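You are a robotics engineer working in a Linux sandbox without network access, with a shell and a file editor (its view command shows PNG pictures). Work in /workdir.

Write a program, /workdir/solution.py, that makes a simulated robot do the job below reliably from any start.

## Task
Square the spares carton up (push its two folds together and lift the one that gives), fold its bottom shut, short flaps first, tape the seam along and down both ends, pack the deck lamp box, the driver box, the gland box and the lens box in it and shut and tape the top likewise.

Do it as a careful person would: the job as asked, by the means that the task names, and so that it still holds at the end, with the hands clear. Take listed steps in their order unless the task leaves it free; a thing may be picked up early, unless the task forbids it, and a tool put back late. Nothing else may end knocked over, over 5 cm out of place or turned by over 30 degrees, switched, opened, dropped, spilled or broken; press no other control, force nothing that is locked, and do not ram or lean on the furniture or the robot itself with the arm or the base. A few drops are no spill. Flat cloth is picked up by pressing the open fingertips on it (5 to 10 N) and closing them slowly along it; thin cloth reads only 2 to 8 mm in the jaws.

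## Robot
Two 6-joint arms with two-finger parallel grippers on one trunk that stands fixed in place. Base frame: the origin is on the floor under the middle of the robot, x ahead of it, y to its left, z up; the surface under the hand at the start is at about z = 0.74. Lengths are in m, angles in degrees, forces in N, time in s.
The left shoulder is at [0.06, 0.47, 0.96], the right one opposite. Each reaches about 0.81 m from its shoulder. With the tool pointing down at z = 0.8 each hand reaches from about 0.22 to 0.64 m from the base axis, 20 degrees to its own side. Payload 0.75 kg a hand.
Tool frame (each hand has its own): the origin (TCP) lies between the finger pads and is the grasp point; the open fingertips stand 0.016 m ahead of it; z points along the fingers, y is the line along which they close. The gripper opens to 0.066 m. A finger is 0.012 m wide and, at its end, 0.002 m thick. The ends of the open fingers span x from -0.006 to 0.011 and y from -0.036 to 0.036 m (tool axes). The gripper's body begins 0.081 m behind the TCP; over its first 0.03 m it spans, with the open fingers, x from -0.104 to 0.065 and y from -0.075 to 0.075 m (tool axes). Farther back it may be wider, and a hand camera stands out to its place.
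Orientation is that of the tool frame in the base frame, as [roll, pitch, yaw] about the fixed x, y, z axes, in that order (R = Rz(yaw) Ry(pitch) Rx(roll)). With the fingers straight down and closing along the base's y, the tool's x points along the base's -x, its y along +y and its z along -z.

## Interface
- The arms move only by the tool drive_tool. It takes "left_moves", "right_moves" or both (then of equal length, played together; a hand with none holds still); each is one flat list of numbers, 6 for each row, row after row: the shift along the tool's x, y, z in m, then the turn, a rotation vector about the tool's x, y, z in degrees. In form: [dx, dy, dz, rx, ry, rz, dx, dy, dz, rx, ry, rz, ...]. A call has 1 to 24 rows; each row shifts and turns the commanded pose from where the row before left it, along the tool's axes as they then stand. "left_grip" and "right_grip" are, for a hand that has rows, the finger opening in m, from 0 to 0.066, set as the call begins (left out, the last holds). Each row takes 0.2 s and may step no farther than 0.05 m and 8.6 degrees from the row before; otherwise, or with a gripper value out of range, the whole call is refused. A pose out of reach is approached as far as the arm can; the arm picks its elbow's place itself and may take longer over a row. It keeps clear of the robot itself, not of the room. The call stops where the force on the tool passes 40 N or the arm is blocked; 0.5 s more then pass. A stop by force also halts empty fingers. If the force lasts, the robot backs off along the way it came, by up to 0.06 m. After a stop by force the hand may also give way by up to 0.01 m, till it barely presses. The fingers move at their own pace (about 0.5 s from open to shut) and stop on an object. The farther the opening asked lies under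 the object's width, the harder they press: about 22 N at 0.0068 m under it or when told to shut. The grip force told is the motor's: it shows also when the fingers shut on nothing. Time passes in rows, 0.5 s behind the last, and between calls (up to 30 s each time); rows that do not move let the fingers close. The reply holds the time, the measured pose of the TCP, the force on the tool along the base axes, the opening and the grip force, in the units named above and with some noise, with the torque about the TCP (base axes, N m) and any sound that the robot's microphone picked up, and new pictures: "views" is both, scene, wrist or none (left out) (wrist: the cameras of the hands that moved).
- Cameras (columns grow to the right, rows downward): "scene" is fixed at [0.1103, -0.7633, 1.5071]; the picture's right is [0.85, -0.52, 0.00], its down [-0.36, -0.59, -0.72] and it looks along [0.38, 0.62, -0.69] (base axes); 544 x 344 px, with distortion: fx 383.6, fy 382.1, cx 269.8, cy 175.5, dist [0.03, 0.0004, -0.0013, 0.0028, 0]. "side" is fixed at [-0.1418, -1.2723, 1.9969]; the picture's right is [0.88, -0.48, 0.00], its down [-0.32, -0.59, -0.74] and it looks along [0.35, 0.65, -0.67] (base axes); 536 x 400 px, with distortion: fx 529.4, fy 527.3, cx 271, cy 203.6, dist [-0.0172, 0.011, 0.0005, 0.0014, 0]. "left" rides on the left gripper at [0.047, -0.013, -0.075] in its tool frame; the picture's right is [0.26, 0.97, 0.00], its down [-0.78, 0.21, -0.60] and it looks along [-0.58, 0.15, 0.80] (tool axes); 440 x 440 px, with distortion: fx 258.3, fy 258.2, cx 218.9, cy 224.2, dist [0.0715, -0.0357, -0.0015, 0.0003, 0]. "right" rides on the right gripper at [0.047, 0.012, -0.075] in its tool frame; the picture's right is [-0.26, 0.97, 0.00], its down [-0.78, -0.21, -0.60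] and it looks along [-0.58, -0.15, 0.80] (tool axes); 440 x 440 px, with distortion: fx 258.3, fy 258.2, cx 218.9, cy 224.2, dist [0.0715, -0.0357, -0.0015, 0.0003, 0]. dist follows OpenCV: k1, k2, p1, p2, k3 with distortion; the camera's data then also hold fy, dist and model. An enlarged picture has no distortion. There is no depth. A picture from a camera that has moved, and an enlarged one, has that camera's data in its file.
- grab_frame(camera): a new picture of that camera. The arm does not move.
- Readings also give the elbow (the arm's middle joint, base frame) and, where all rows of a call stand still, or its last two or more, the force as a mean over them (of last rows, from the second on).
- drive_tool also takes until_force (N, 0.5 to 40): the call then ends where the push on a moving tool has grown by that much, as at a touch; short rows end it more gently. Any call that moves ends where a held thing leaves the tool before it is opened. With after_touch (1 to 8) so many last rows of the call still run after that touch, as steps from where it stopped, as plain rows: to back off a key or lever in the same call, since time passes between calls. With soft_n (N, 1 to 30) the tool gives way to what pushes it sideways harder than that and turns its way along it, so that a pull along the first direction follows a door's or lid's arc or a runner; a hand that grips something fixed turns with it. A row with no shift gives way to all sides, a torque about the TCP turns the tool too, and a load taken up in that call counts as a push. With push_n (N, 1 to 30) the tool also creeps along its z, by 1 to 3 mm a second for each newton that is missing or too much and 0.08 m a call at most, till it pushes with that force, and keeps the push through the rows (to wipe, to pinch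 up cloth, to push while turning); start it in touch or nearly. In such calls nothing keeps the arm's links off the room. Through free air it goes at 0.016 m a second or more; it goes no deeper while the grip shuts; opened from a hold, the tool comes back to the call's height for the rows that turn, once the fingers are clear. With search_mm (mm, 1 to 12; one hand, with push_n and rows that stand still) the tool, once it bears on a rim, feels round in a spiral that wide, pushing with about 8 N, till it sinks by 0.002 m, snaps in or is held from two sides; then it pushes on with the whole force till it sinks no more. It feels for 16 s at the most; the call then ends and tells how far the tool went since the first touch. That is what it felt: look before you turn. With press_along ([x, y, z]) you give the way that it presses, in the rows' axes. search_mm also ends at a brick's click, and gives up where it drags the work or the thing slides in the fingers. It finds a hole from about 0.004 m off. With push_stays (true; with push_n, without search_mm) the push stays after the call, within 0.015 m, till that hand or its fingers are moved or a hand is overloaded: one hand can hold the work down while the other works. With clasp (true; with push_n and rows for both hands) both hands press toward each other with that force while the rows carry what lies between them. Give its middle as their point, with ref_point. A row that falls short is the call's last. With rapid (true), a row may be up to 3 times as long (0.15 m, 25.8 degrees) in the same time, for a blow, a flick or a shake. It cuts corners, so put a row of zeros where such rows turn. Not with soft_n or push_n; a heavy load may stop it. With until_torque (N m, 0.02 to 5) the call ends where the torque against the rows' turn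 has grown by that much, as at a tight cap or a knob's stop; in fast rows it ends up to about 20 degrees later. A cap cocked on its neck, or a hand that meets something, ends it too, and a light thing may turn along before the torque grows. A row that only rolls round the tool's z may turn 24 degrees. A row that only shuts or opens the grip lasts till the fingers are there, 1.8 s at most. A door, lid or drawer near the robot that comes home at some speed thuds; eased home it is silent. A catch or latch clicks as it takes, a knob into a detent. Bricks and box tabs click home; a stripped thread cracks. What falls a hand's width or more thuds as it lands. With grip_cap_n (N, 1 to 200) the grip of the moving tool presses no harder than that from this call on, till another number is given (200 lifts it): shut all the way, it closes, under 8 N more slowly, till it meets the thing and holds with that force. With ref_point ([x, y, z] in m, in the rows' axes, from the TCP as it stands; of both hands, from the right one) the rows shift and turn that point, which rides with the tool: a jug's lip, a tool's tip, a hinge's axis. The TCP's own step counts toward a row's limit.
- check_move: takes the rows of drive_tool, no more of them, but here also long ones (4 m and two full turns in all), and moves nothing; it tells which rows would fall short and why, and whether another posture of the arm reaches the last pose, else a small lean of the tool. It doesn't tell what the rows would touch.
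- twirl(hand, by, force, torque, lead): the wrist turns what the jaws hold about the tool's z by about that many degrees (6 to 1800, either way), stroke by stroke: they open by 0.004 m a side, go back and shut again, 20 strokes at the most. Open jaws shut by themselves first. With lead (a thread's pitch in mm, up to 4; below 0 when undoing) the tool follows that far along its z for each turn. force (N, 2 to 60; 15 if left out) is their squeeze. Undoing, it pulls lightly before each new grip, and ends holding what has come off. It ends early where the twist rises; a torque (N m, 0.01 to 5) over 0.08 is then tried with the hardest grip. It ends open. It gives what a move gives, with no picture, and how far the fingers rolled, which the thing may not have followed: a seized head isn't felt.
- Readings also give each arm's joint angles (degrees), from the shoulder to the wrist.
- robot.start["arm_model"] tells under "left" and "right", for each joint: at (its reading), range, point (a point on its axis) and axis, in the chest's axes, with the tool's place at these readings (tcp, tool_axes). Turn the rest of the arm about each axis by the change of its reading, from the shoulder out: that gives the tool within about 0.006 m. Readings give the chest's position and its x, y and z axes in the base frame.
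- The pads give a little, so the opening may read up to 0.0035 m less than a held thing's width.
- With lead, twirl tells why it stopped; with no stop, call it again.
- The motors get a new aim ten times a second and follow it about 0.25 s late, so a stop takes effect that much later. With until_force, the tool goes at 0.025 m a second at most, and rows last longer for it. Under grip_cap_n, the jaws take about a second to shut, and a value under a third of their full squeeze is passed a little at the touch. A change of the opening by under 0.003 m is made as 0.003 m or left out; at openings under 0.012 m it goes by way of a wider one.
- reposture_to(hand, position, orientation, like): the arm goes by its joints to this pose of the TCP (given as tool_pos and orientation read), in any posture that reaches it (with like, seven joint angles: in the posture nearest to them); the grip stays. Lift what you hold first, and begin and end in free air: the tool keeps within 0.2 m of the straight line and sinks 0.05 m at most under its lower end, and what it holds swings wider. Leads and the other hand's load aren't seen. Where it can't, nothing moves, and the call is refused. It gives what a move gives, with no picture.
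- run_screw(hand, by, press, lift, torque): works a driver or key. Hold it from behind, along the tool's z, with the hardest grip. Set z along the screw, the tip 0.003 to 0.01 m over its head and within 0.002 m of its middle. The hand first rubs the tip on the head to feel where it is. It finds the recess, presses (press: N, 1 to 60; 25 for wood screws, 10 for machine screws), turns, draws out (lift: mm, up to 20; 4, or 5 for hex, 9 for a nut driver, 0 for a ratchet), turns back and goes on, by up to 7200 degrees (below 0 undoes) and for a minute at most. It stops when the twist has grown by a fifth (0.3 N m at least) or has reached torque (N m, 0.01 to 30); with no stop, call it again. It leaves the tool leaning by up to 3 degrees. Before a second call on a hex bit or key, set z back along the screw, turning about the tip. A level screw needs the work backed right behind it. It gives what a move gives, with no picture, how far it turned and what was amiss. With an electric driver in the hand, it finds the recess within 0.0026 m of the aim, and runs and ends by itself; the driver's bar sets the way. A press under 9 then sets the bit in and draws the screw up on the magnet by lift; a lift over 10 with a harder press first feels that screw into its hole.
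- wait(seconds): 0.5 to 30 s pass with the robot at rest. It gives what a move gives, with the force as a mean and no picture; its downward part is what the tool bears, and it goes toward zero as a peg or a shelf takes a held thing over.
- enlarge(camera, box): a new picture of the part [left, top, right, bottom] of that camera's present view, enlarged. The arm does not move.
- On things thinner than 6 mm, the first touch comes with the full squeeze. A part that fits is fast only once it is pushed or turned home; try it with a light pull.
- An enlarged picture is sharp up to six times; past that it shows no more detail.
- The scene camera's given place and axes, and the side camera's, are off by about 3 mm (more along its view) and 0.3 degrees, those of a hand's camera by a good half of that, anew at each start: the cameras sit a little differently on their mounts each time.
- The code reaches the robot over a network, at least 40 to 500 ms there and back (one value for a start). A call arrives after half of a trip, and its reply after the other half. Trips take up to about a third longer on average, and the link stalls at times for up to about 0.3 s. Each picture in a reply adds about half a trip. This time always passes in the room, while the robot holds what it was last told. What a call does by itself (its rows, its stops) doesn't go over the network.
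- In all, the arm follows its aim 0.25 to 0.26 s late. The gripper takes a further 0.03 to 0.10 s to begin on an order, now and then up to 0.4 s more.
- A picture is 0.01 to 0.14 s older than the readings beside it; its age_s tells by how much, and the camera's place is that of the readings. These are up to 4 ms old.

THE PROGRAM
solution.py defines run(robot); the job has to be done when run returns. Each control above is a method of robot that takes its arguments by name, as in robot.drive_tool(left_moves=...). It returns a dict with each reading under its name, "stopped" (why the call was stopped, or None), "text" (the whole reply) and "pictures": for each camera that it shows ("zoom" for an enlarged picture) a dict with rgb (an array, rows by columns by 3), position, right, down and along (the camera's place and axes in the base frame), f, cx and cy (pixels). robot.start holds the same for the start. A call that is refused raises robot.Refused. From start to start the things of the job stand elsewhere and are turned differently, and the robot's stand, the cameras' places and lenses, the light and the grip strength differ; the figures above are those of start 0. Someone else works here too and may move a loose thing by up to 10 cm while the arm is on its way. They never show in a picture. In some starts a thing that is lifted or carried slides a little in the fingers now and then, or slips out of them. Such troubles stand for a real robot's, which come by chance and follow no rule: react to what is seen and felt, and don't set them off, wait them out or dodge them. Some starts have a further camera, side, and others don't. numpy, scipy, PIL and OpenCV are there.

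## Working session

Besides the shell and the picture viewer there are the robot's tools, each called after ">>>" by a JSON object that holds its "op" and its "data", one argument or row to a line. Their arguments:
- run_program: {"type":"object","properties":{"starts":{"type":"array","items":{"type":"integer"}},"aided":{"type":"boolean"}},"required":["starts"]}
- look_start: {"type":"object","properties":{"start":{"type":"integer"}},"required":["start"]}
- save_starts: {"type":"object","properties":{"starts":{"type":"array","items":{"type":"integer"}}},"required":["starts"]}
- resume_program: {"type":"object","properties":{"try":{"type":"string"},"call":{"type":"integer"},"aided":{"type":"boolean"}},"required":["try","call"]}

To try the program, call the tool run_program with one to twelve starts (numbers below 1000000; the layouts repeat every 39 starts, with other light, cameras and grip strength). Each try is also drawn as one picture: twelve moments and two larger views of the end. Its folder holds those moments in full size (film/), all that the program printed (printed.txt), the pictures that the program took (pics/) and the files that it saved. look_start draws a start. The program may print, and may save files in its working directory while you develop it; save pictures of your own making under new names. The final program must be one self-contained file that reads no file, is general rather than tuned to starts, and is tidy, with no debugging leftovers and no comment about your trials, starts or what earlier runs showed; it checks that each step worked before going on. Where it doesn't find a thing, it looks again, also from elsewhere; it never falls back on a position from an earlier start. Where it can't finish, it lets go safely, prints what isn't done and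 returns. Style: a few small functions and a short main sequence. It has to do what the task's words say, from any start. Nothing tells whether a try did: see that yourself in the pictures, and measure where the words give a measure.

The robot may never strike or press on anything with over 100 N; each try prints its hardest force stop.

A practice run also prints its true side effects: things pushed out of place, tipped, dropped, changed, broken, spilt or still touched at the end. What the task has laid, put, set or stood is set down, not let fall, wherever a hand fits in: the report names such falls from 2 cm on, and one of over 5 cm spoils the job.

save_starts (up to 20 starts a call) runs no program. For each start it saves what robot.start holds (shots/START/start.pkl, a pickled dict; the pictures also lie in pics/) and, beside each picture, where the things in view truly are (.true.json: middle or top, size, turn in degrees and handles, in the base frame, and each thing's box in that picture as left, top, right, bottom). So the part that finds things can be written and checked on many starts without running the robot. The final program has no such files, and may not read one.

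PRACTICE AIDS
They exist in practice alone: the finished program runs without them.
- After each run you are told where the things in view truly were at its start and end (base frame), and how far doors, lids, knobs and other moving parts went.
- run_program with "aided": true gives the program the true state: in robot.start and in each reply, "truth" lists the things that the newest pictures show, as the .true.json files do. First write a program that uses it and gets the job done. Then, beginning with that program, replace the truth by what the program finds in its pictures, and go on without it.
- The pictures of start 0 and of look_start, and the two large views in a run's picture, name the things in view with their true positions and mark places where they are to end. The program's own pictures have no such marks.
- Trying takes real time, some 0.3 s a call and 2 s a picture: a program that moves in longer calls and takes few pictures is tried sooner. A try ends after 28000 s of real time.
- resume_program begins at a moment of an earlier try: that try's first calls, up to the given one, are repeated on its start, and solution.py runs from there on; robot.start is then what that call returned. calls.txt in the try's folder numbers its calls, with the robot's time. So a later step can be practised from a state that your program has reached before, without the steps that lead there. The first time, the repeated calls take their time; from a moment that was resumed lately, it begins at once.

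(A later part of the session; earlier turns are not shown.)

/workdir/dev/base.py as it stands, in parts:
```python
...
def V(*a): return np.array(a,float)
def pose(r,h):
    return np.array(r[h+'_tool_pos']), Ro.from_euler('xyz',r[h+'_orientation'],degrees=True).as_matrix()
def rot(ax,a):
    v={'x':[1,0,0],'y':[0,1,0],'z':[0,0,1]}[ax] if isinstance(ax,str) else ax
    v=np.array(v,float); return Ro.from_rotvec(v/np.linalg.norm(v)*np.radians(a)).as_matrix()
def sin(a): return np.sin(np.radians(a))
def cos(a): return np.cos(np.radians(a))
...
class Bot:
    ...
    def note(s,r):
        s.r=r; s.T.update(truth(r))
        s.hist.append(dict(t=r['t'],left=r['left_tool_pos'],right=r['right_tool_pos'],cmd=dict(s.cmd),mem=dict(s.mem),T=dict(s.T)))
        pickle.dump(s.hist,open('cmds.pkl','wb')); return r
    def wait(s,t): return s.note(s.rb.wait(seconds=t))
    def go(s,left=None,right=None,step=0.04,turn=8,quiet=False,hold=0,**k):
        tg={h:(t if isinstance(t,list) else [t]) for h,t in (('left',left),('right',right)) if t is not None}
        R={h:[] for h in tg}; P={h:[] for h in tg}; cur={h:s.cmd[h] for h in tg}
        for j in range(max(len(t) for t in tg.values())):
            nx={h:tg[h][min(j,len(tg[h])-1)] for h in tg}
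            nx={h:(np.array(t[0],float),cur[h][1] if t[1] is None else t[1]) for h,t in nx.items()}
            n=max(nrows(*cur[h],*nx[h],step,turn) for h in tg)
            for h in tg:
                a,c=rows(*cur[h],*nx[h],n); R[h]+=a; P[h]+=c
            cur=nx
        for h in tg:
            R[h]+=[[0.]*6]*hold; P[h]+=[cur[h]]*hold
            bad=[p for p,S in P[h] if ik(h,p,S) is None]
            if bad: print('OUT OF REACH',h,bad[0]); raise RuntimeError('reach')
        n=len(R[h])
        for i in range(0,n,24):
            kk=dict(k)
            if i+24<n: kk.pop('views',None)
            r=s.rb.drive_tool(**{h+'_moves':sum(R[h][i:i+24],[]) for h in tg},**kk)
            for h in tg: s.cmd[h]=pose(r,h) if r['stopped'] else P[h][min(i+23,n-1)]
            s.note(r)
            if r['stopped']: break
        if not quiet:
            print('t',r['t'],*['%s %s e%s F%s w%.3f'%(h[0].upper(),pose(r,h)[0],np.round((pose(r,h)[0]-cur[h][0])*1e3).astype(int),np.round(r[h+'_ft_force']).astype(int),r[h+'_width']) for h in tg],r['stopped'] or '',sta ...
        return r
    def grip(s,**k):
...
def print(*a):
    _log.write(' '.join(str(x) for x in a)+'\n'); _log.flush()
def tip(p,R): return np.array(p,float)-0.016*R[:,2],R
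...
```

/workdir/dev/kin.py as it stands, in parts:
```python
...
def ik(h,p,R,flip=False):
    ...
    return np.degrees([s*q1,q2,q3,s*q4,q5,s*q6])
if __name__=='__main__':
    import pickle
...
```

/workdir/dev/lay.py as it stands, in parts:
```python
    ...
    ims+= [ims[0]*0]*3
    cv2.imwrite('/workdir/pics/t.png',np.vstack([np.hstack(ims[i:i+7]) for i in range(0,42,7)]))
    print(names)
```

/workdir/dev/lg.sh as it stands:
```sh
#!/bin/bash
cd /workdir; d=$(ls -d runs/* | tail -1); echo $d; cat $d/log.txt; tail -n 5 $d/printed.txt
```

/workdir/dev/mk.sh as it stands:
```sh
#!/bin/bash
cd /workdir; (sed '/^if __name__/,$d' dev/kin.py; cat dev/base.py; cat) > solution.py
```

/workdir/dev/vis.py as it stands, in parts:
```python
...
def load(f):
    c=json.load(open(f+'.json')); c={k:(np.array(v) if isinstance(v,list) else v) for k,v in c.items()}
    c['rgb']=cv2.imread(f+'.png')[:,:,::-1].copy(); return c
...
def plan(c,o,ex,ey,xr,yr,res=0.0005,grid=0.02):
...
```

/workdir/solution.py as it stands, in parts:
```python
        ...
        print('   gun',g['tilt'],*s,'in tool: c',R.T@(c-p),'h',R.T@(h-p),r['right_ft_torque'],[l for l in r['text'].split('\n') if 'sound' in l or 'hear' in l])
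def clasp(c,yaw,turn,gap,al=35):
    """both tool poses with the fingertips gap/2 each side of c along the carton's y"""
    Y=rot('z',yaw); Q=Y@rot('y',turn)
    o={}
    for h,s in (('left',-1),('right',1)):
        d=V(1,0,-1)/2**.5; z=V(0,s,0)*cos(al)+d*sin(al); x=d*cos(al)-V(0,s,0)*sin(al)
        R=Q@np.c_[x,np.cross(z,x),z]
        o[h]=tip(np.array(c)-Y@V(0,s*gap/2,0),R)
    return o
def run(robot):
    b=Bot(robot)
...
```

```bash
cd /workdir; python3 - <<'EOF'
s=open('dev/kin.py').read()
s=s.replace("if __name__=='__main__':","""LO=np.array([-175,-104,2,-175,-105,-175.]); HI=np.array([175,70,178,175,126,175.])
def near(h,p,R,q0):
    best=None
    for f in (False,True):
        q=ik(h,p,R,f)
        if q is None: return None
        q[[3,5]]+=360*np.round((q0[[3,5]]-q[[3,5]])/360)
        if best is None or np.abs(q-q0).sum()<np.abs(best-q0).sum(): best=q
    return best
def dense(ps,step=0.02,turn=4):
    out=[ps[0]]
    for (p,R),(q,S) in zip(ps,ps[1:]):
        rv=Ro.from_matrix(R.T@S).as_rotvec(); n=int(max(np.linalg.norm(q-p)/step,np.degrees(np.linalg.norm(rv))/turn))+1
        out+=[(p+(q-p)*i/n,R@Ro.from_rotvec(rv*i/n).as_matrix()) for i in range(1,n+1)]
    return out
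def track(h,ps,q0):
    Q=[]
    for p,R in dense(ps):
        q0=near(h,p,R,q0)
        if q0 is None: return None
        Q.append(q0)
    return np.array(Q)
def margin(Q):
    if Q is None: return -999
    m=min((Q-LO).min(),(HI-Q).min())
    return min(m,30-np.abs(np.diff(Q,axis=0)).max()) if len(Q)>1 else m
def branch(h,ps):
    o=[]
    for f in (False,True):
        q=ik(h,*ps[0],f)
        if q is None: return -999,None
        Q=track(h,ps,q); o.append((margin(Q),q,Q))
    return max(o,key=lambda x:min(x[0],15)-0.01*(abs(x[1][3])+abs(x[1][5])))
if __name__=='__main__':""")
open('dev/kin.py','w').write(s)
s=open('dev/base.py').read()
s=s.replace("""            bad=[p for p,S in P[h] if ik(h,p,S) is None]
            if bad: print('OUT OF REACH',h,bad[0]); raise RuntimeError('reach')
""","""            Q=track(h,[s.cmd[h]]+P[h],s.q(h))
            if margin(Q)<0:
                print('BAD PATH',h,margin(Q),None if Q is None else (Q.min(0).round(),Q.max(0).round()))
                if Q is None: raise RuntimeError('reach')
""")
s=s.replace("""            s.note(r)
            if r['stopped']: break""","""            s.note(r)
            for l in r['text'].split('\\n'):
                if 'reach' in l or 'sound' in l or 'hear' in l or 'clear' in l: print('   !',l)
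            if r['stopped']: break""")
s=s.replace("    def wait(s,t)","""    def q(s,h): return np.array(s.r[h+'_joint angles'])[[0,1,3,4,5,6]]
    def jump(s,h,*ps):
        ps=[(np.array(p,float),R) for p,R in ps]
        m,q,Q=branch(h,ps); print('jump',h,'margin',round(m),Q.min(0).round() if Q is not None else None,Q.max(0).round() if Q is not None else None)
        r=s.rb.reposture_to(hand=h,position=list(map(float,ps[0][0])),orientation=list(map(float,Ro.from_matrix(ps[0][1]).as_euler('xyz',degrees=True))),like=list(map(float,np.insert(q,2,0))))
        s.cmd[h]=ps[0]; s.note(r); print('t',r['t'],'jumped',np.round((pose(r,h)[0]-ps[0][0])*1e3),(s.q(h)-q).round(),r['stopped'] or ''); return r
    def wait(s,t)""")
s+='''def clasp(c,yaw,turn,gap,al=35):
    """both tool poses with the fingertips gap/2 each side of c along the carton's y"""
    Y=rot('z',yaw); Q=Y@rot('y',turn)
    o={}
    for h,s in (('left',-1),('right',1)):
        d=V(1,0,-1)/2**.5; z=V(0,s,0)*cos(al)+d*sin(al); x=d*cos(al)-V(0,s,0)*sin(al)
        R=Q@np.c_[x,np.cross(z,x),z]
        o[h]=tip(np.array(c)-Y@V(0,s*gap/2,0),R)
    return o
'''
open('dev/base.py','w').write(s)
EOF
cat > /tmp/t.py <<'EOF'
def run(robot): pass
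for c in ((0.39,-0.19),(0.39,-0.1),(0.32,0),(0.40,0),(0.47,0)):
  for al in (20,35,45):
    for h in ('left','right'):
        ps=[clasp(V(*c,0.92),0,0,0.3,al)[h],clasp(V(*c,0.82),0,0,0.2,al)[h]]+[clasp(V(*c,0.92),0,t,0.2,al)[h] for t in range(0,91,15)]+[clasp(V(*c,0.87),0,90,0.3,al)[h]]
        m,q,Q=branch(h,ps)
        sys.stdout.write(f"{c} {al} {h} {m:.0f} {None if Q is None else (Q.min(0).round(),Q.max(0).round())}\n".replace('array',''))
EOF
dev/mk.sh < /tmp/t.py; cd /tmp; python3 /workdir/solution.py
```

```text
(0.39, -0.19) 20 left 20 (([ 39.,  31.,  72., -89., -63., -25.]), ([ 52.,  50., 105., -35., -33., 111.]))
(0.39, -0.19) 20 right 13 (([ -15.,   14.,  111., -119.,  -92.,  -36.]), ([ -3.,  36., 136., -83., -72.,  85.]))
(0.39, -0.19) 35 left 10 (([  39.,   26.,   52., -118.,  -69.,  -41.]), ([ 58.,  54., 105., -13., -11., 132.]))
(0.39, -0.19) 35 right 13 (([ -11.,    3.,  103., -130.,  -92.,  -40.]), ([  1.,  34., 144., -68., -55.,  94.]))
(0.39, -0.19) 45 left -17 (([  39.,   25.,   24., -158.,    4.,  -66.]), ([ 61.,  66., 102.,  62.,  83., 107.]))
(0.39, -0.19) 45 right 10 (([  -6.,   -4.,   97., -137.,  -95.,  -43.]), ([  7.,  33., 148., -54., -41.,  99.]))
(0.39, -0.1) 20 left 24 (([ 30.,  23.,  91., -89., -70., -29.]), ([ 44.,  43., 120., -39., -42., 100.]))
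(0.39, -0.1) 20 right 20 (([   3.,   15.,  112., -107.,  -85.,  -36.]), ([ 14.,  36., 136., -65., -63.,  88.]))
(0.39, -0.1) 35 left 17 (([  30.,   17.,   76., -111.,  -73.,  -39.]), ([ 50.,  42., 121., -21., -21., 118.]))
(0.39, -0.1) 35 right 20 (([   6.,    4.,  101., -121.,  -85.,  -40.]), ([ 21.,  34., 143., -48., -43., 100.]))
(0.39, -0.1) 45 left -11 (([  31.,   14.,   63., -130.,  -80.,  -56.]), ([ 55.,  46., 120.,   1.,  -5., 128.]))
(0.39, -0.1) 45 right 16 (([   9.,   -3.,   93., -129.,  -89.,  -45.]), ([ 28.,  34., 145., -33., -27., 107.]))
(0.32, 0) 20 left 24 (([ 21.,  10., 120., -91., -75., -41.]), ([ 39.,  36., 145., -38., -52.,  85.]))
(0.32, 0) 20 right 24 (([ 21.,  10., 120., -91., -75., -41.]), ([ 39.,  36., 145., -38., -52.,  85.]))
(0.32, 0) 35 left 20 (([  22.,    0.,  108., -108.,  -73.,  -46.]), ([ 48.,  28., 147., -18., -28., 101.]))
(0.32, 0) 35 right 20 (([  22.,    0.,  108., -108.,  -73.,  -46.]), ([ 48.,  28., 147., -18., -28., 101.]))
(0.32, 0) 45 left 6 (([  24.,   -4.,  100., -121.,  -76.,  -55.]), ([ 55.,  29., 145.,   1., -12., 111.]))
(0.32, 0) 45 right 6 (([  24.,   -4.,  100., -121.,  -76.,  -55.]), ([ 55.,  29., 145.,   1., -12., 111.]))
(0.4, 0) 20 left 24 (([ 17.,  18., 102., -97., -78., -32.]), ([ 30.,  39., 129., -51., -53.,  94.]))
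(0.4, 0) 20 right 24 (([ 17.,  18., 102., -97., -78., -32.]), ([ 30.,  39., 129., -51., -53.,  94.]))
(0.4, 0) 35 left 21 (([  19.,   10.,   89., -113.,  -79.,  -38.]), ([ 37.,  38., 133., -34., -31., 109.]))
(0.4, 0) 35 right 21 (([  19.,   10.,   89., -113.,  -79.,  -38.]), ([ 37.,  38., 133., -34., -31., 109.]))
(0.4, 0) 45 left 12 (([  21.,    5.,   79., -126.,  -84.,  -46.]), ([ 43.,  39., 133., -17., -16., 117.]))
(0.4, 0) 45 right 12 (([  21.,    5.,   79., -126.,  -84.,  -46.]), ([ 43.,  39., 133., -17., -16., 117.]))
(0.47, 0) 20 left 24 (([  14.,   26.,   83., -100.,  -81.,  -21.]), ([ 25.,  46., 114., -60., -53., 104.]))
(0.47, 0) 20 right 24 (([  14.,   26.,   83., -100.,  -81.,  -21.]), ([ 25.,  46., 114., -60., -53., 104.]))
(0.47, 0) 35 left 19 (([  16.,   18.,   67., -117.,  -86.,  -27.]), ([ 31.,  48., 119., -47., -33., 118.]))
(0.47, 0) 35 right 19 (([  16.,   18.,   67., -117.,  -86.,  -27.]), ([ 31.,  48., 119., -47., -33., 118.]))
(0.47, 0) 45 left 12 (([  18.,   14.,   53., -130.,  -93.,  -35.]), ([ 36.,  51., 120., -34., -19., 126.]))
(0.47, 0) 45 right 12 (([  18.,   14.,   53., -130.,  -93.,  -35.]), ([ 36.,  51., 120., -34., -19., 126.]))
```

```bash
cd /workdir; cat > /tmp/e.py <<'EOF'
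def run(robot):
    b=Bot(robot); al=30
    c=V(0.39,-0.195,0.818)
    b.go(right=(b.cmd['right'][0]+V(0,-0.05,0.06),None),left=(b.cmd['left'][0]+V(0,0.05,0.1),None))
    for h in ('left','right'):
        b.jump(h,clasp(c+V(0,0,0.17),0,0,0.36,al)[h],clasp(c,0,0,0.2,al)[h],clasp(c+V(0,0,0.1),0,45,0.2,al)[h],clasp(c+V(0,0.08,0.1),0,90,0.2,al)[h])
    b.go(**clasp(c,0,0,0.30,al))
    b.go(**clasp(c,0,0,0.24,al),step=0.01)
    b.go(**clasp(c,0,0,0.215,al),step=0.01)
    b.go(**clasp(c,0,0,0.20,al),step=0.01,views='scene')
    c=V(0.39,-0.10,0.92)
    b.go(**clasp(V(0.39,-0.18,0.92),0,0,0.20,al),step=0.02)
    b.go(**clasp(c,0,45,0.20,al),step=0.02,turn=5)
    b.go(**clasp(c,0,90,0.20,al),step=0.02,turn=5,views='scene')
    b.go(**clasp(c,25,90,0.20,al),step=0.02,turn=5)
    for z in (0.88,0.866):
        c[2]=z
        b.go(**clasp(c,25,90,0.20,al),step=0.01)
    b.go(**clasp(c,25,90,0.29,al),step=0.01,views='scene')
    for k,v in sorted(b.T.items()):
        if 'pivot' in v: print(k,v['centre'],v['pivot'],v['axis'],v['now'])
EOF
dev/mk.sh < /tmp/e.py
```

```text
(no output)
```

>>> {"op": "resume_program", "data": {
  "try": "017_start10",
  "call": 21,
  "aided": true
}}

```text
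start 10: the program ran to its end; ended at 64 s after 14 calls; force stops 1, the hardest at 43 N; side effects: wj carton right top is still touched; picture: runs/020_start10/film.png
truly, at the start (base frame, m): spares carton middle [0.38, -0.175, 0.742], turned -90.0 degrees; deck lamp box middle [0.283, 0.039, 0.761], turned -50.0 degrees; spares carton inside top [0.335, -0.175, 0.818], turned -90.0 degrees; driver box middle [0.468, 0.174, 0.755], turned -34.0 degrees; gland box middle [0.332, 0.234, 0.756], turned 122.0 degrees; lens box middle [0.59, 0.064, 0.753], turned 79.0 degrees; spares carton left bottom flap middle [0.295, -0.14, 0.748], turned to 0.0 degrees (shut 90.0, open 0.0); spares carton left wall middle [0.38, -0.14, 0.748], turned to 2.0 degrees (shut 90.0, open 0.0); spares carton front bottom flap middle [0.291, -0.175, 0.742], turned to 0.0 degrees (shut 90.0, open 0.0); spares carton left top flap middle [0.465, -0.14, 0.748], turned to 0.0 degrees (shut 90.0, open 0.0); spares carton back bottom flap middle [0.291, -0.325, 0.751], turned to 0.0 degrees (shut 90.0, open 0.0); spares carton front top flap middle [0.469, -0.175, 0.742], turned to 0.0 degrees (shut 90.0, open 0.0); spares carton back wall middle [0.38, -0.325, 0.751], turned to 178.0 degrees (shut 90.0, open 0.0); spares carton right bottom flap middle [0.295, -0.36, 0.744], turned to -0.0 degrees (shut 90.0, open 0.0); spares carton right wall middle [0.38, -0.36, 0.744], turned to 2.0 degrees (shut 90.0, open 0.0); spares carton back top flap middle [0.469, -0.325, 0.751], turned to 0.0 degrees (shut 90.0, open 0.0)
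truly, at the end (base frame, m): spares carton middle [0.366, -0.117, 0.742], turned -69.0 degrees; deck lamp box middle [0.283, 0.047, 0.761], turned -51.0 degrees; driver box middle [0.468, 0.174, 0.755], turned -34.0 degrees; gland box middle [0.332, 0.234, 0.756], turned 122.0 degrees; lens box middle [0.59, 0.064, 0.753], turned 79.0 degrees; spares carton right top flap middle [0.484, -0.188, 0.818], turned to 0.9 degrees (shut 90.0, open 0.0); spares carton right wall middle [0.404, -0.219, 0.819], turned to 92.5 degrees (shut 90.0, open 0.0); spares carton left wall middle [0.325, -0.009, 0.819], turned to 92.5 degrees (shut 90.0, open 0.0); spares carton back wall middle [0.364, -0.111, 0.895], turned to 87.5 degrees (shut 90.0, open 0.0); spares carton left top flap middle [0.405, 0.02, 0.819], turned to 1.3 degrees (shut 90.0, open 0.0); spares carton back top flap middle [0.447, -0.079, 0.895], turned to 0.0 degrees (shut 90.0, open 0.0); spares carton left bottom flap middle [0.246, -0.04, 0.819], turned to 0.9 degrees (shut 90.0, open 0.0); spares carton right bottom flap middle [0.325, -0.249, 0.819], turned to 0.0 degrees (shut 90.0, open 0.0); spares carton back bottom flap middle [0.281, -0.142, 0.895], turned to 1.2 degrees (shut 90.0, open 0.0); spares carton front top flap middle [0.449, -0.086, 0.742], turned to 0.3 degrees (shut 90.0, open 0.0); spares carton front bottom flap middle [0.283, -0.148, 0.742], turned to 0.9 degrees (shut 90.0, open 0.0)
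truly, parts that move: spares carton left bottom flap turns from 90 (shut) to 0 (open) degrees: 0 at the start, 0 to 0.9 on the way, 0.9 at the end; spares carton left wall turns from 90 (shut) to 0 (open) degrees: 2 at the start, 2 to 94.7 on the way, 92.5 at the end; spares carton front bottom flap turns from 90 (shut) to 0 (open) degrees: 0 at the start, 0 to 1 on the way, 0.9 at the end; spares carton left top flap turns from 90 (shut) to 0 (open) degrees: 0 at the start, 0 to 1.3 on the way, 1.3 at the end; spares carton back bottom flap turns from 90 (shut) to 0 (open) degrees: 0 at the start, 0 to 1.2 on the way, 1.2 at the end; spares carton front top flap turns from 90 (shut) to 0 (open) degrees: 0 at the start, 0 to 0.3 on the way, 0.3 at the end; spares carton back wall turns from 90 (shut) to 0 (open) degrees: 178 at the start, 85.4 to 178 on the way, 87.5 at the end; spares carton right bottom flap turns from 90 (shut) to 0 (open) degrees: -0 at the start, -0 to -0 on the way, 0 at the end
```

```bash
/workdir/dev/lg.sh
```

```text
runs/020_start10
resumed 0.0 ../019_start10/cmds.pkl
t 39.7 L [0.42  0.08  0.979] e[  0  -2 -12] F[ 2 -1 -2] w0.066 R [ 0.38  -0.406  0.992] e[ 0  2 -9] F[ 0  1 -4] w0.066  | ltf 1 rw 76 c[0.39, -0.181, 0.742] y-89 t0
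jump left margin 18 [  36.   16.   78. -106.  -68.  -34.] [ 56.  47. 107. -22. -21. 114.]
t 42.6 jumped [  2.   0. -25.] [-0.  2.  0.  0.  1. -1.] 
jump right margin 20 [ -20.   -3.  105. -116.  -85.  -39.] [ 10.  30. 141. -74. -61.  95.]
t 47.1 jumped [ 1. -0. -2.] [ 0.  0. -0. -0.  1. -0.] 
t 48.7 L [ 0.382 -0.026  0.817] e[-3  6 -7] F[-3  3  2] w0.066 R [ 0.38  -0.36   0.824] e[-5 -1  0] F[-4  2  3] w0.066  | ltf 1 rw 76 c[0.39, -0.181, 0.742] y-89 t0
t 50.1 L [ 0.383 -0.057  0.817] e[-1  4 -7] F[-2  4  2] w0.066 R [ 0.386 -0.33   0.823] e[ 1 -1 -1] F[ 3 -2  1] w0.066  | ltf 1 rw 76 c[0.39, -0.181, 0.742] y-89 t0
t 51.1 L [ 0.383 -0.069  0.817] e[-2  5 -7] F[-2  5  3] w0.066 R [ 0.386 -0.318  0.822] e[ 1 -2 -1] F[ 2 -2  1] w0.066  | ltf 1 rw 74 c[0.39, -0.187, 0.742] y-85 t0
t 51.9 L [ 0.385 -0.074  0.815] e[ 0  7 -8] F[-4 12  5] w0.066 R [ 0.387 -0.314  0.821] e[ 3 -5 -2] F[ 1 -6  1] w0.066  | ltf 1 rw 74 c[0.399, -0.189, 0.744] y-78 t1
t 53.7 L [ 0.383 -0.064  0.896] e[ -2   3 -30] F[ 3 -3 -4] w0.066 R [ 0.383 -0.296  0.915] e[ -1  -2 -11] F[ 3 -2 -3] w0.066  | bbf 1 ltf 1 rw 68 c[0.397, -0.165, 0.763] y-79 t11
t 56.3 L [0.388 0.016 0.913] e[ -2   2 -15] F[-1  3  3] w0.066 R [ 0.389 -0.217  0.923] e[-1 -4 -5] F[-5 -2  2] w0.066  | bbf 1 ltf 1 rw 72 c[0.374, -0.124, 0.795] y-89 t29
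t 58.7 L [0.403 0.017 0.935] e[8 3 9] F[-1  4 10] w0.065 R [ 0.394 -0.217  0.92 ] e[-2 -3 -6] F[-4 -1  1] w0.066  | bbf 1 ltf 1 rtf 1 rw 95 c[0.368, -0.108, 0.742] y-90 t0
BAD PATH right -3.33963091259794 (array([  12.,   28.,   65., -123., -108.,   96.]), array([  15.,   48.,  104., -112.,  -84.,  104.]))
   ! right hand out of reach, approached as far as the arm can: row 6 (row 6: joint 5 at its end (1 is at the shoulder); short by 0.006 m and 3.0 degrees)
t 60.5 L [0.358 0.007 0.932] e[11  2  7] F[ 7  0 10] w0.065 R [ 0.436 -0.204  0.92 ] e[-7 -3 -6] F[-7 -2  1] w0.066  | bbf 1 ltf 1 rtf 2 rw 94 c[0.366, -0.118, 0.742] y-70 t0
BAD PATH right -3.33963091259794 (array([  15.,   48.,   65., -124., -108.,  100.]), array([  15.,   52.,   65., -123., -106.,  104.]))
t 62.1 L [0.359 0.003 0.931] e[12 -3 45] F[-2  8 28] w0.064 R [ 0.439 -0.208  0.882] e[-4 -7 -3] F[ 2 -4  3] w0.066  | bbf 1 ltf 1 rtf 12 rw 91 c[0.366, -0.118, 0.742] y-70 t0
BAD PATH right -0.8368472858276448 (array([  15.,   52.,   65., -125., -106.,   99.]), array([  15.,   54.,   65., -124., -105.,  100.]))
t 63.1 L [0.361 0.001 0.93 ] e[14 -4 58] F[-5 14 35] w0.063 R [ 0.441 -0.209  0.881] e[-3 -8  9] F[ -5 -12  16] w0.066  | bbf 1 ltf 1 rtf 12 rw 90 c[0.366, -0.118, 0.742] y-70 t0
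BAD PATH right -4.556595748407318 (array([  11.,   54.,   61., -127., -110.,   98.]), array([  15.,   56.,   65., -125., -105.,   99.]))
t 64.2 L [0.358 0.007 0.933] e[ 30 -39  61] F[-2  2  2] w0.066 R [ 0.44  -0.212  0.87 ] e[-22  29  -1] F[ 4  1 -3] w0.066 stopped in row 4 (left hand): the force on the tool passed its limit at 43 N (the readings are from after the stop); the commanded pose is now the measured one | bbf 1 ltf 1 rw 92 c[0.366, -0.117, 0.742] y-69 t0
back bottom flap [0.281, -0.142, 0.895] [0.316, -0.129, 0.895] [0.35, -0.94, 0.0] 1.2
back top flap [0.447, -0.08, 0.895] [0.411, -0.093, 0.895] [-0.35, 0.94, 0.0] 0.0
back wall [0.364, -0.111, 0.895] [0.403, -0.214, 0.893] [-0.94, -0.35, 0.0] 87.5
front bottom flap [0.283, -0.149, 0.742] [0.319, -0.135, 0.742] [-0.35, 0.94, 0.0] 0.9
front top flap [0.449, -0.086, 0.742] [0.414, -0.099, 0.742] [0.35, -0.94, 0.0] 0.3
left bottom flap [0.246, -0.04, 0.819] [0.282, -0.026, 0.819] [-0.02, 0.04, 1.0] 0.9
left top flap [0.405, 0.02, 0.819] [0.369, 0.007, 0.819] [0.02, -0.04, -1.0] 1.3
left wall [0.326, -0.009, 0.819] [0.325, -0.008, 0.894] [-0.94, -0.35, 0.0] 92.5
right bottom flap [0.325, -0.249, 0.819] [0.361, -0.235, 0.819] [0.02, -0.04, -1.0] 0.0
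right top flap [0.484, -0.188, 0.818] [0.448, -0.202, 0.819] [-0.02, 0.04, 1.0] 0.9
right wall [0.404, -0.219, 0.819] [0.405, -0.22, 0.744] [-0.94, -0.35, 0.0] 92.5
```

```bash
cd /workdir; python3 - <<'EOF'
s=open('dev/base.py').read()
s=s.replace("d=V(1,0,-1)/2**.5;","d=V(1,0,0);")
open('dev/base.py','w').write(s)
EOF
cat > /tmp/e.py <<'EOF'
def run(robot):
    b=Bot(robot); al=25
    c=V(0.39,-0.198,0.835); t0=10
    b.go(right=(b.cmd['right'][0]+V(0,-0.05,0.06),None),left=(b.cmd['left'][0]+V(0,0.05,0.1),None))
    for h in ('left','right'):
        b.jump(h,clasp(c+V(0,0,0.17),0,t0,0.36,al)[h],clasp(c,0,t0,0.2,al)[h],clasp(c+V(0,0,0.1),0,45,0.2,al)[h],clasp(c+V(0,0.08,0.1),0,90+t0,0.2,al)[h])
    b.go(**clasp(c,0,t0,0.30,al))
    b.go(**clasp(c,0,t0,0.24,al),step=0.01)
    b.go(**clasp(c,0,t0,0.215,al),step=0.01)
    b.go(**clasp(c,0,t0,0.20,al),step=0.01)
    g=0.18
    b.go(**clasp(c,0,t0,g,al),step=0.01,views='scene')
    c=V(0.39,-0.08,0.94)
    b.go(**clasp(V(0.39,-0.18,0.94),0,t0,g,al),step=0.02)
    b.go(**clasp(c,0,45+t0,g,al),step=0.02,turn=5)
    b.go(**clasp(c,0,90+t0,g,al),step=0.02,turn=5,views='scene')
    b.go(**clasp(c,35,90+t0,g,al),step=0.02,turn=5)
    for z in (0.88,0.866):
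        c[2]=z
        b.go(**clasp(c,35,90+t0,g,al),step=0.01)
    b.go(**clasp(c,35,90+t0,0.27,al),step=0.01,views='scene')
    for k,v in sorted(b.T.items()):
        if 'pivot' in v: print(k,v['centre'],v['pivot'],v['axis'],v['now'])
EOF
dev/mk.sh < /tmp/e.py
```

```text
(no output)
```

>>> {"op": "resume_program", "data": {
  "try": "017_start10",
  "call": 21,
  "aided": true
}}

```text
start 10: the program ran to its end; ended at 66 s after 15 calls; force stops 1, the hardest at 40 N; side effects: none; picture: runs/021_start10/film.png
truly, at the start (base frame, m): spares carton middle [0.38, -0.175, 0.742], turned -90.0 degrees; deck lamp box middle [0.283, 0.039, 0.761], turned -50.0 degrees; spares carton inside top [0.335, -0.175, 0.818], turned -90.0 degrees; driver box middle [0.468, 0.174, 0.755], turned -34.0 degrees; gland box middle [0.332, 0.234, 0.756], turned 122.0 degrees; lens box middle [0.59, 0.064, 0.753], turned 79.0 degrees; spares carton left bottom flap middle [0.295, -0.14, 0.748], turned to 0.0 degrees (shut 90.0, open 0.0); spares carton left wall middle [0.38, -0.14, 0.748], turned to 2.0 degrees (shut 90.0, open 0.0); spares carton front bottom flap middle [0.291, -0.175, 0.742], turned to 0.0 degrees (shut 90.0, open 0.0); spares carton left top flap middle [0.465, -0.14, 0.748], turned to 0.0 degrees (shut 90.0, open 0.0); spares carton back bottom flap middle [0.291, -0.325, 0.751], turned to 0.0 degrees (shut 90.0, open 0.0); spares carton front top flap middle [0.469, -0.175, 0.742], turned to 0.0 degrees (shut 90.0, open 0.0); spares carton back wall middle [0.38, -0.325, 0.751], turned to 178.0 degrees (shut 90.0, open 0.0); spares carton right bottom flap middle [0.295, -0.36, 0.744], turned to -0.0 degrees (shut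 90.0, open 0.0); spares carton right wall middle [0.38, -0.36, 0.744], turned to 2.0 degrees (shut 90.0, open 0.0); spares carton back top flap middle [0.469, -0.325, 0.751], turned to 0.0 degrees (shut 90.0, open 0.0)
truly, at the end (base frame, m): spares carton middle [0.364, -0.029, 0.787], turned -78.0 degrees; deck lamp box middle [0.296, -0.016, 0.761], turned -51.0 degrees; spares carton inside top [0.327, -0.069, 0.857], turned -78.0 degrees; driver box middle [0.468, 0.174, 0.755], turned -34.0 degrees; gland box middle [0.332, 0.234, 0.756], turned 122.0 degrees; lens box middle [0.59, 0.064, 0.753], turned 79.0 degrees; spares carton left bottom flap middle [0.275, -0.016, 0.864], turned to 0.8 degrees (shut 90.0, open 0.0); spares carton back top flap middle [0.479, -0.148, 0.847], turned to 0.0 degrees (shut 90.0, open 0.0); spares carton left wall middle [0.358, 0.001, 0.865], turned to 46.7 degrees (shut 90.0, open 0.0); spares carton right top flap middle [0.482, -0.179, 0.77], turned to 0.8 degrees (shut 90.0, open 0.0); spares carton back wall middle [0.393, -0.166, 0.847], turned to 133.3 degrees (shut 90.0, open 0.0); spares carton front bottom flap middle [0.277, -0.047, 0.788], turned to 0.9 degrees (shut 90.0, open 0.0); spares carton right wall middle [0.399, -0.196, 0.77], turned to 46.7 degrees (shut 90.0, open 0.0); spares carton left top flap middle [0.441, 0.018, 0.864], turned to 1.0 degrees (shut 90.0, open 0.0); spares carton front top flap middle [0.451, -0.011, 0.788], turned to 1.2 degrees (shut 90.0, open 0.0); spares carton back bottom flap middle [0.306, -0.184, 0.848], turned to 0.0 degrees (shut 90.0, open 0.0)
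truly, parts that move: spares carton left bottom flap turns from 90 (shut) to 0 (open) degrees: 0 at the start, 0 to 0.8 on the way, 0.8 at the end; spares carton left wall turns from 90 (shut) to 0 (open) degrees: 2 at the start, 2 to 81.9 on the way, 46.7 at the end; spares carton front bottom flap turns from 90 (shut) to 0 (open) degrees: 0 at the start, 0 to 1 on the way, 0.9 at the end; spares carton left top flap turns from 90 (shut) to 0 (open) degrees: 0 at the start, 0 to 1.3 on the way, 1 at the end; spares carton back bottom flap turns from 90 (shut) to 0 (open) degrees: 0 at the start, 0 to 0 on the way, 0 at the end; spares carton front top flap turns from 90 (shut) to 0 (open) degrees: 0 at the start, 0 to 1.3 on the way, 1.2 at the end; spares carton back wall turns from 90 (shut) to 0 (open) degrees: 178 at the start, 98.1 to 178 on the way, 133.3 at the end; spares carton right bottom flap turns from 90 (shut) to 0 (open) degrees: -0 at the start, -0 to -0 on the way, 0 at the end
```

```bash
/workdir/dev/lg.sh
```

```text
runs/021_start10
resumed 0.0 ../020_start10/cmds.pkl
t 39.7 L [0.42  0.08  0.979] e[  0  -2 -12] F[ 2 -1 -2] w0.066 R [ 0.38  -0.406  0.992] e[ 0  2 -9] F[ 0  1 -4] w0.066  | ltf 1 rw 76 c[0.39, -0.181, 0.742] y-89 t0
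jump left margin 18 [ 40.  20.  93. -94. -52. -75.] [ 57.  52. 113. -10. -24.  77.]
t 42.3 jumped [ 2.  1. -3.] [-0.  0. -0. -0.  1. -0.] 
jump right margin 19 [ -23.    3.  119. -105.  -86.  -80.] [  9.  40. 143. -71. -65.  60.]
t 46.4 jumped [ 1.  1. -1.] [ 0. -0. -0.  0.  1. -0.] 
t 47.9 L [ 0.387 -0.032  0.848] e[ 3  2 12] F[-2  8 18] w0.066 R [ 0.38  -0.363  0.835] e[-3 -1 -1] F[-2  0  3] w0.066  | ltf 1 rw 76 c[0.39, -0.181, 0.742] y-89 t0
t 49.3 L [ 0.389 -0.061  0.849] e[ 6  3 13] F[-2  9 16] w0.066 R [ 0.385 -0.334  0.833] e[ 1 -2 -3] F[ 2 -1  2] w0.066  | ltf 1 rw 76 c[0.39, -0.181, 0.742] y-89 t0
t 50.3 L [ 0.391 -0.071  0.849] e[ 8  5 13] F[-5 17 18] w0.066 R [ 0.389 -0.328  0.833] e[ 6 -8 -3] F[ 4 -8  2] w0.066  | ltf 1 rw 75 c[0.393, -0.188, 0.742] y-88 t0
t 51.1 L [ 0.395 -0.076  0.849] e[11  8 12] F[-8 26 20] w0.065 R [ 0.396 -0.329  0.834] e[ 13 -16  -2] F[  4 -15   3] w0.066  | ltf 1 rw 78 c[0.398, -0.195, 0.742] y-87 t0
t 52.4 L [ 0.401 -0.082  0.85 ] e[17 12 14] F[0 2 2] w0.066 R [ 0.405 -0.331  0.836] e[ 21 -28   0] F[ 0 -3  0] w0.066 stopped in row 2 (left hand): the force on the tool passed its limit at 40 N (the readings are from after the stop); the commanded pose is now the measured one | ltf 1 rw 82 c[0.407, -0.207, 0.742] y-86 t0
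t 54.2 L [ 0.389 -0.067  0.906] e[  6   8 -35] F[ 0  9 -9] w0.066 R [ 0.397 -0.3    0.941] e[ 14 -15   0] F[  7 -16  -1] w0.066  | ltf 1 rw 72 c[0.4, -0.192, 0.824] y-84 t14
t 56.9 L [0.386 0.025 0.934] e[  0   0 -12] F[ 3 -3 -2] w0.066 R [ 0.38  -0.187  0.938] e[-6 -2 -7] F[-2 -3 -1] w0.066  | ltf 1 rw 52 c[0.367, -0.048, 0.8] y-70 t22
t 59.3 L [0.389 0.025 0.952] e[-2  1  5] F[-5  2  1] w0.066 R [ 0.385 -0.183  0.945] e[-7  1 -2] F[-5  0  2] w0.066  | ltf 1 rw 73 c[0.353, -0.025, 0.778] y-78 t17
t 61.5 L [0.332 0.006 0.937] e[ 1  0 -9] F[ 3 -3 -3] w0.066 R [ 0.446 -0.165  0.944] e[-5  0 -2] F[-7 -2  0] w0.066  | ftf 1 ltf 1 rw 60 c[0.364, -0.028, 0.786] y-79 t23
t 63.3 L [0.332 0.005 0.898] e[ 1 -2 11] F[1 0 3] w0.066 R [ 0.448 -0.164  0.888] e[-3  1  1] F[1 1 1] w0.066  | ftf 1 ltf 1 rw 55 c[0.364, -0.028, 0.785] y-79 t22
t 64.2 L [0.332 0.004 0.884] e[ 1 -2 11] F[ 0 -1  2] w0.066 R [ 0.447 -0.164  0.874] e[-4  1  1] F[ 0 -1  1] w0.066  | ftf 1 ltf 1 rw 48 c[0.364, -0.028, 0.785] y-79 t22
t 65.8 L [0.305 0.044 0.864] e[ 0  1 -9] F[ 2 -3 -4] w0.066 R [ 0.47  -0.199  0.871] e[-6  3 -1] F[-9 -2  1] w0.066  | ftf 1 rw 47 c[0.364, -0.029, 0.787] y-78 t24
back bottom flap [0.306, -0.184, 0.848] [0.343, -0.176, 0.848] [0.18, -0.89, -0.41] 0.0
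back top flap [0.48, -0.148, 0.847] [0.442, -0.156, 0.847] [-0.18, 0.89, 0.41] 0.0
back wall [0.393, -0.166, 0.848] [0.413, -0.263, 0.8] [-0.98, -0.2, 0.0] 133.3
front bottom flap [0.277, -0.047, 0.788] [0.314, -0.039, 0.787] [-0.18, 0.89, 0.41] 0.9
front top flap [0.451, -0.011, 0.788] [0.414, -0.018, 0.787] [0.18, -0.89, -0.41] 1.2
left bottom flap [0.275, -0.016, 0.864] [0.312, -0.008, 0.865] [0.19, -0.91, 0.38] 0.8
left top flap [0.441, 0.018, 0.864] [0.404, 0.011, 0.865] [-0.19, 0.91, -0.38] 1.0
left wall [0.358, 0.001, 0.865] [0.372, -0.067, 0.891] [-0.98, -0.2, 0.0] 46.7
right bottom flap [0.324, -0.169, 0.873] [0.36, -0.161, 0.861] [-0.34, 0.23, -0.91] 0.0
right top flap [0.482, -0.179, 0.77] [0.444, -0.187, 0.77] [0.19, -0.91, 0.38] 0.8
right wall [0.399, -0.196, 0.77] [0.384, -0.128, 0.743] [-0.98, -0.2, 0.0] 46.7
```

```bash
cd /workdir; cat > /tmp/p.py <<'EOF'
import sys; sys.path.insert(0,'/workdir/dev')
from vis import *
ims=[]
for i in map(int,sys.argv[1:]):
    c=load(f'/workdir/shots/{i}/pics/000_side')
    im=plan(c,[0,0,0.74],[0,-1,0],[1,0,0],(-0.7,0.9),(0,1.1),res=0.003,grid=0.1)
    cv2.putText(im,str(i),(3,14),0,0.5,(0,255,255),1); ims.append(im)
cv2.imwrite('/workdir/pics/t.png',np.vstack([np.hstack(ims[i:i+3]) for i in range(0,len(ims),3)]))
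EOF
python3 /tmp/p.py 0 3 5 7 9 10 14 18 20 23 26 34
```

```text
(no output)
```

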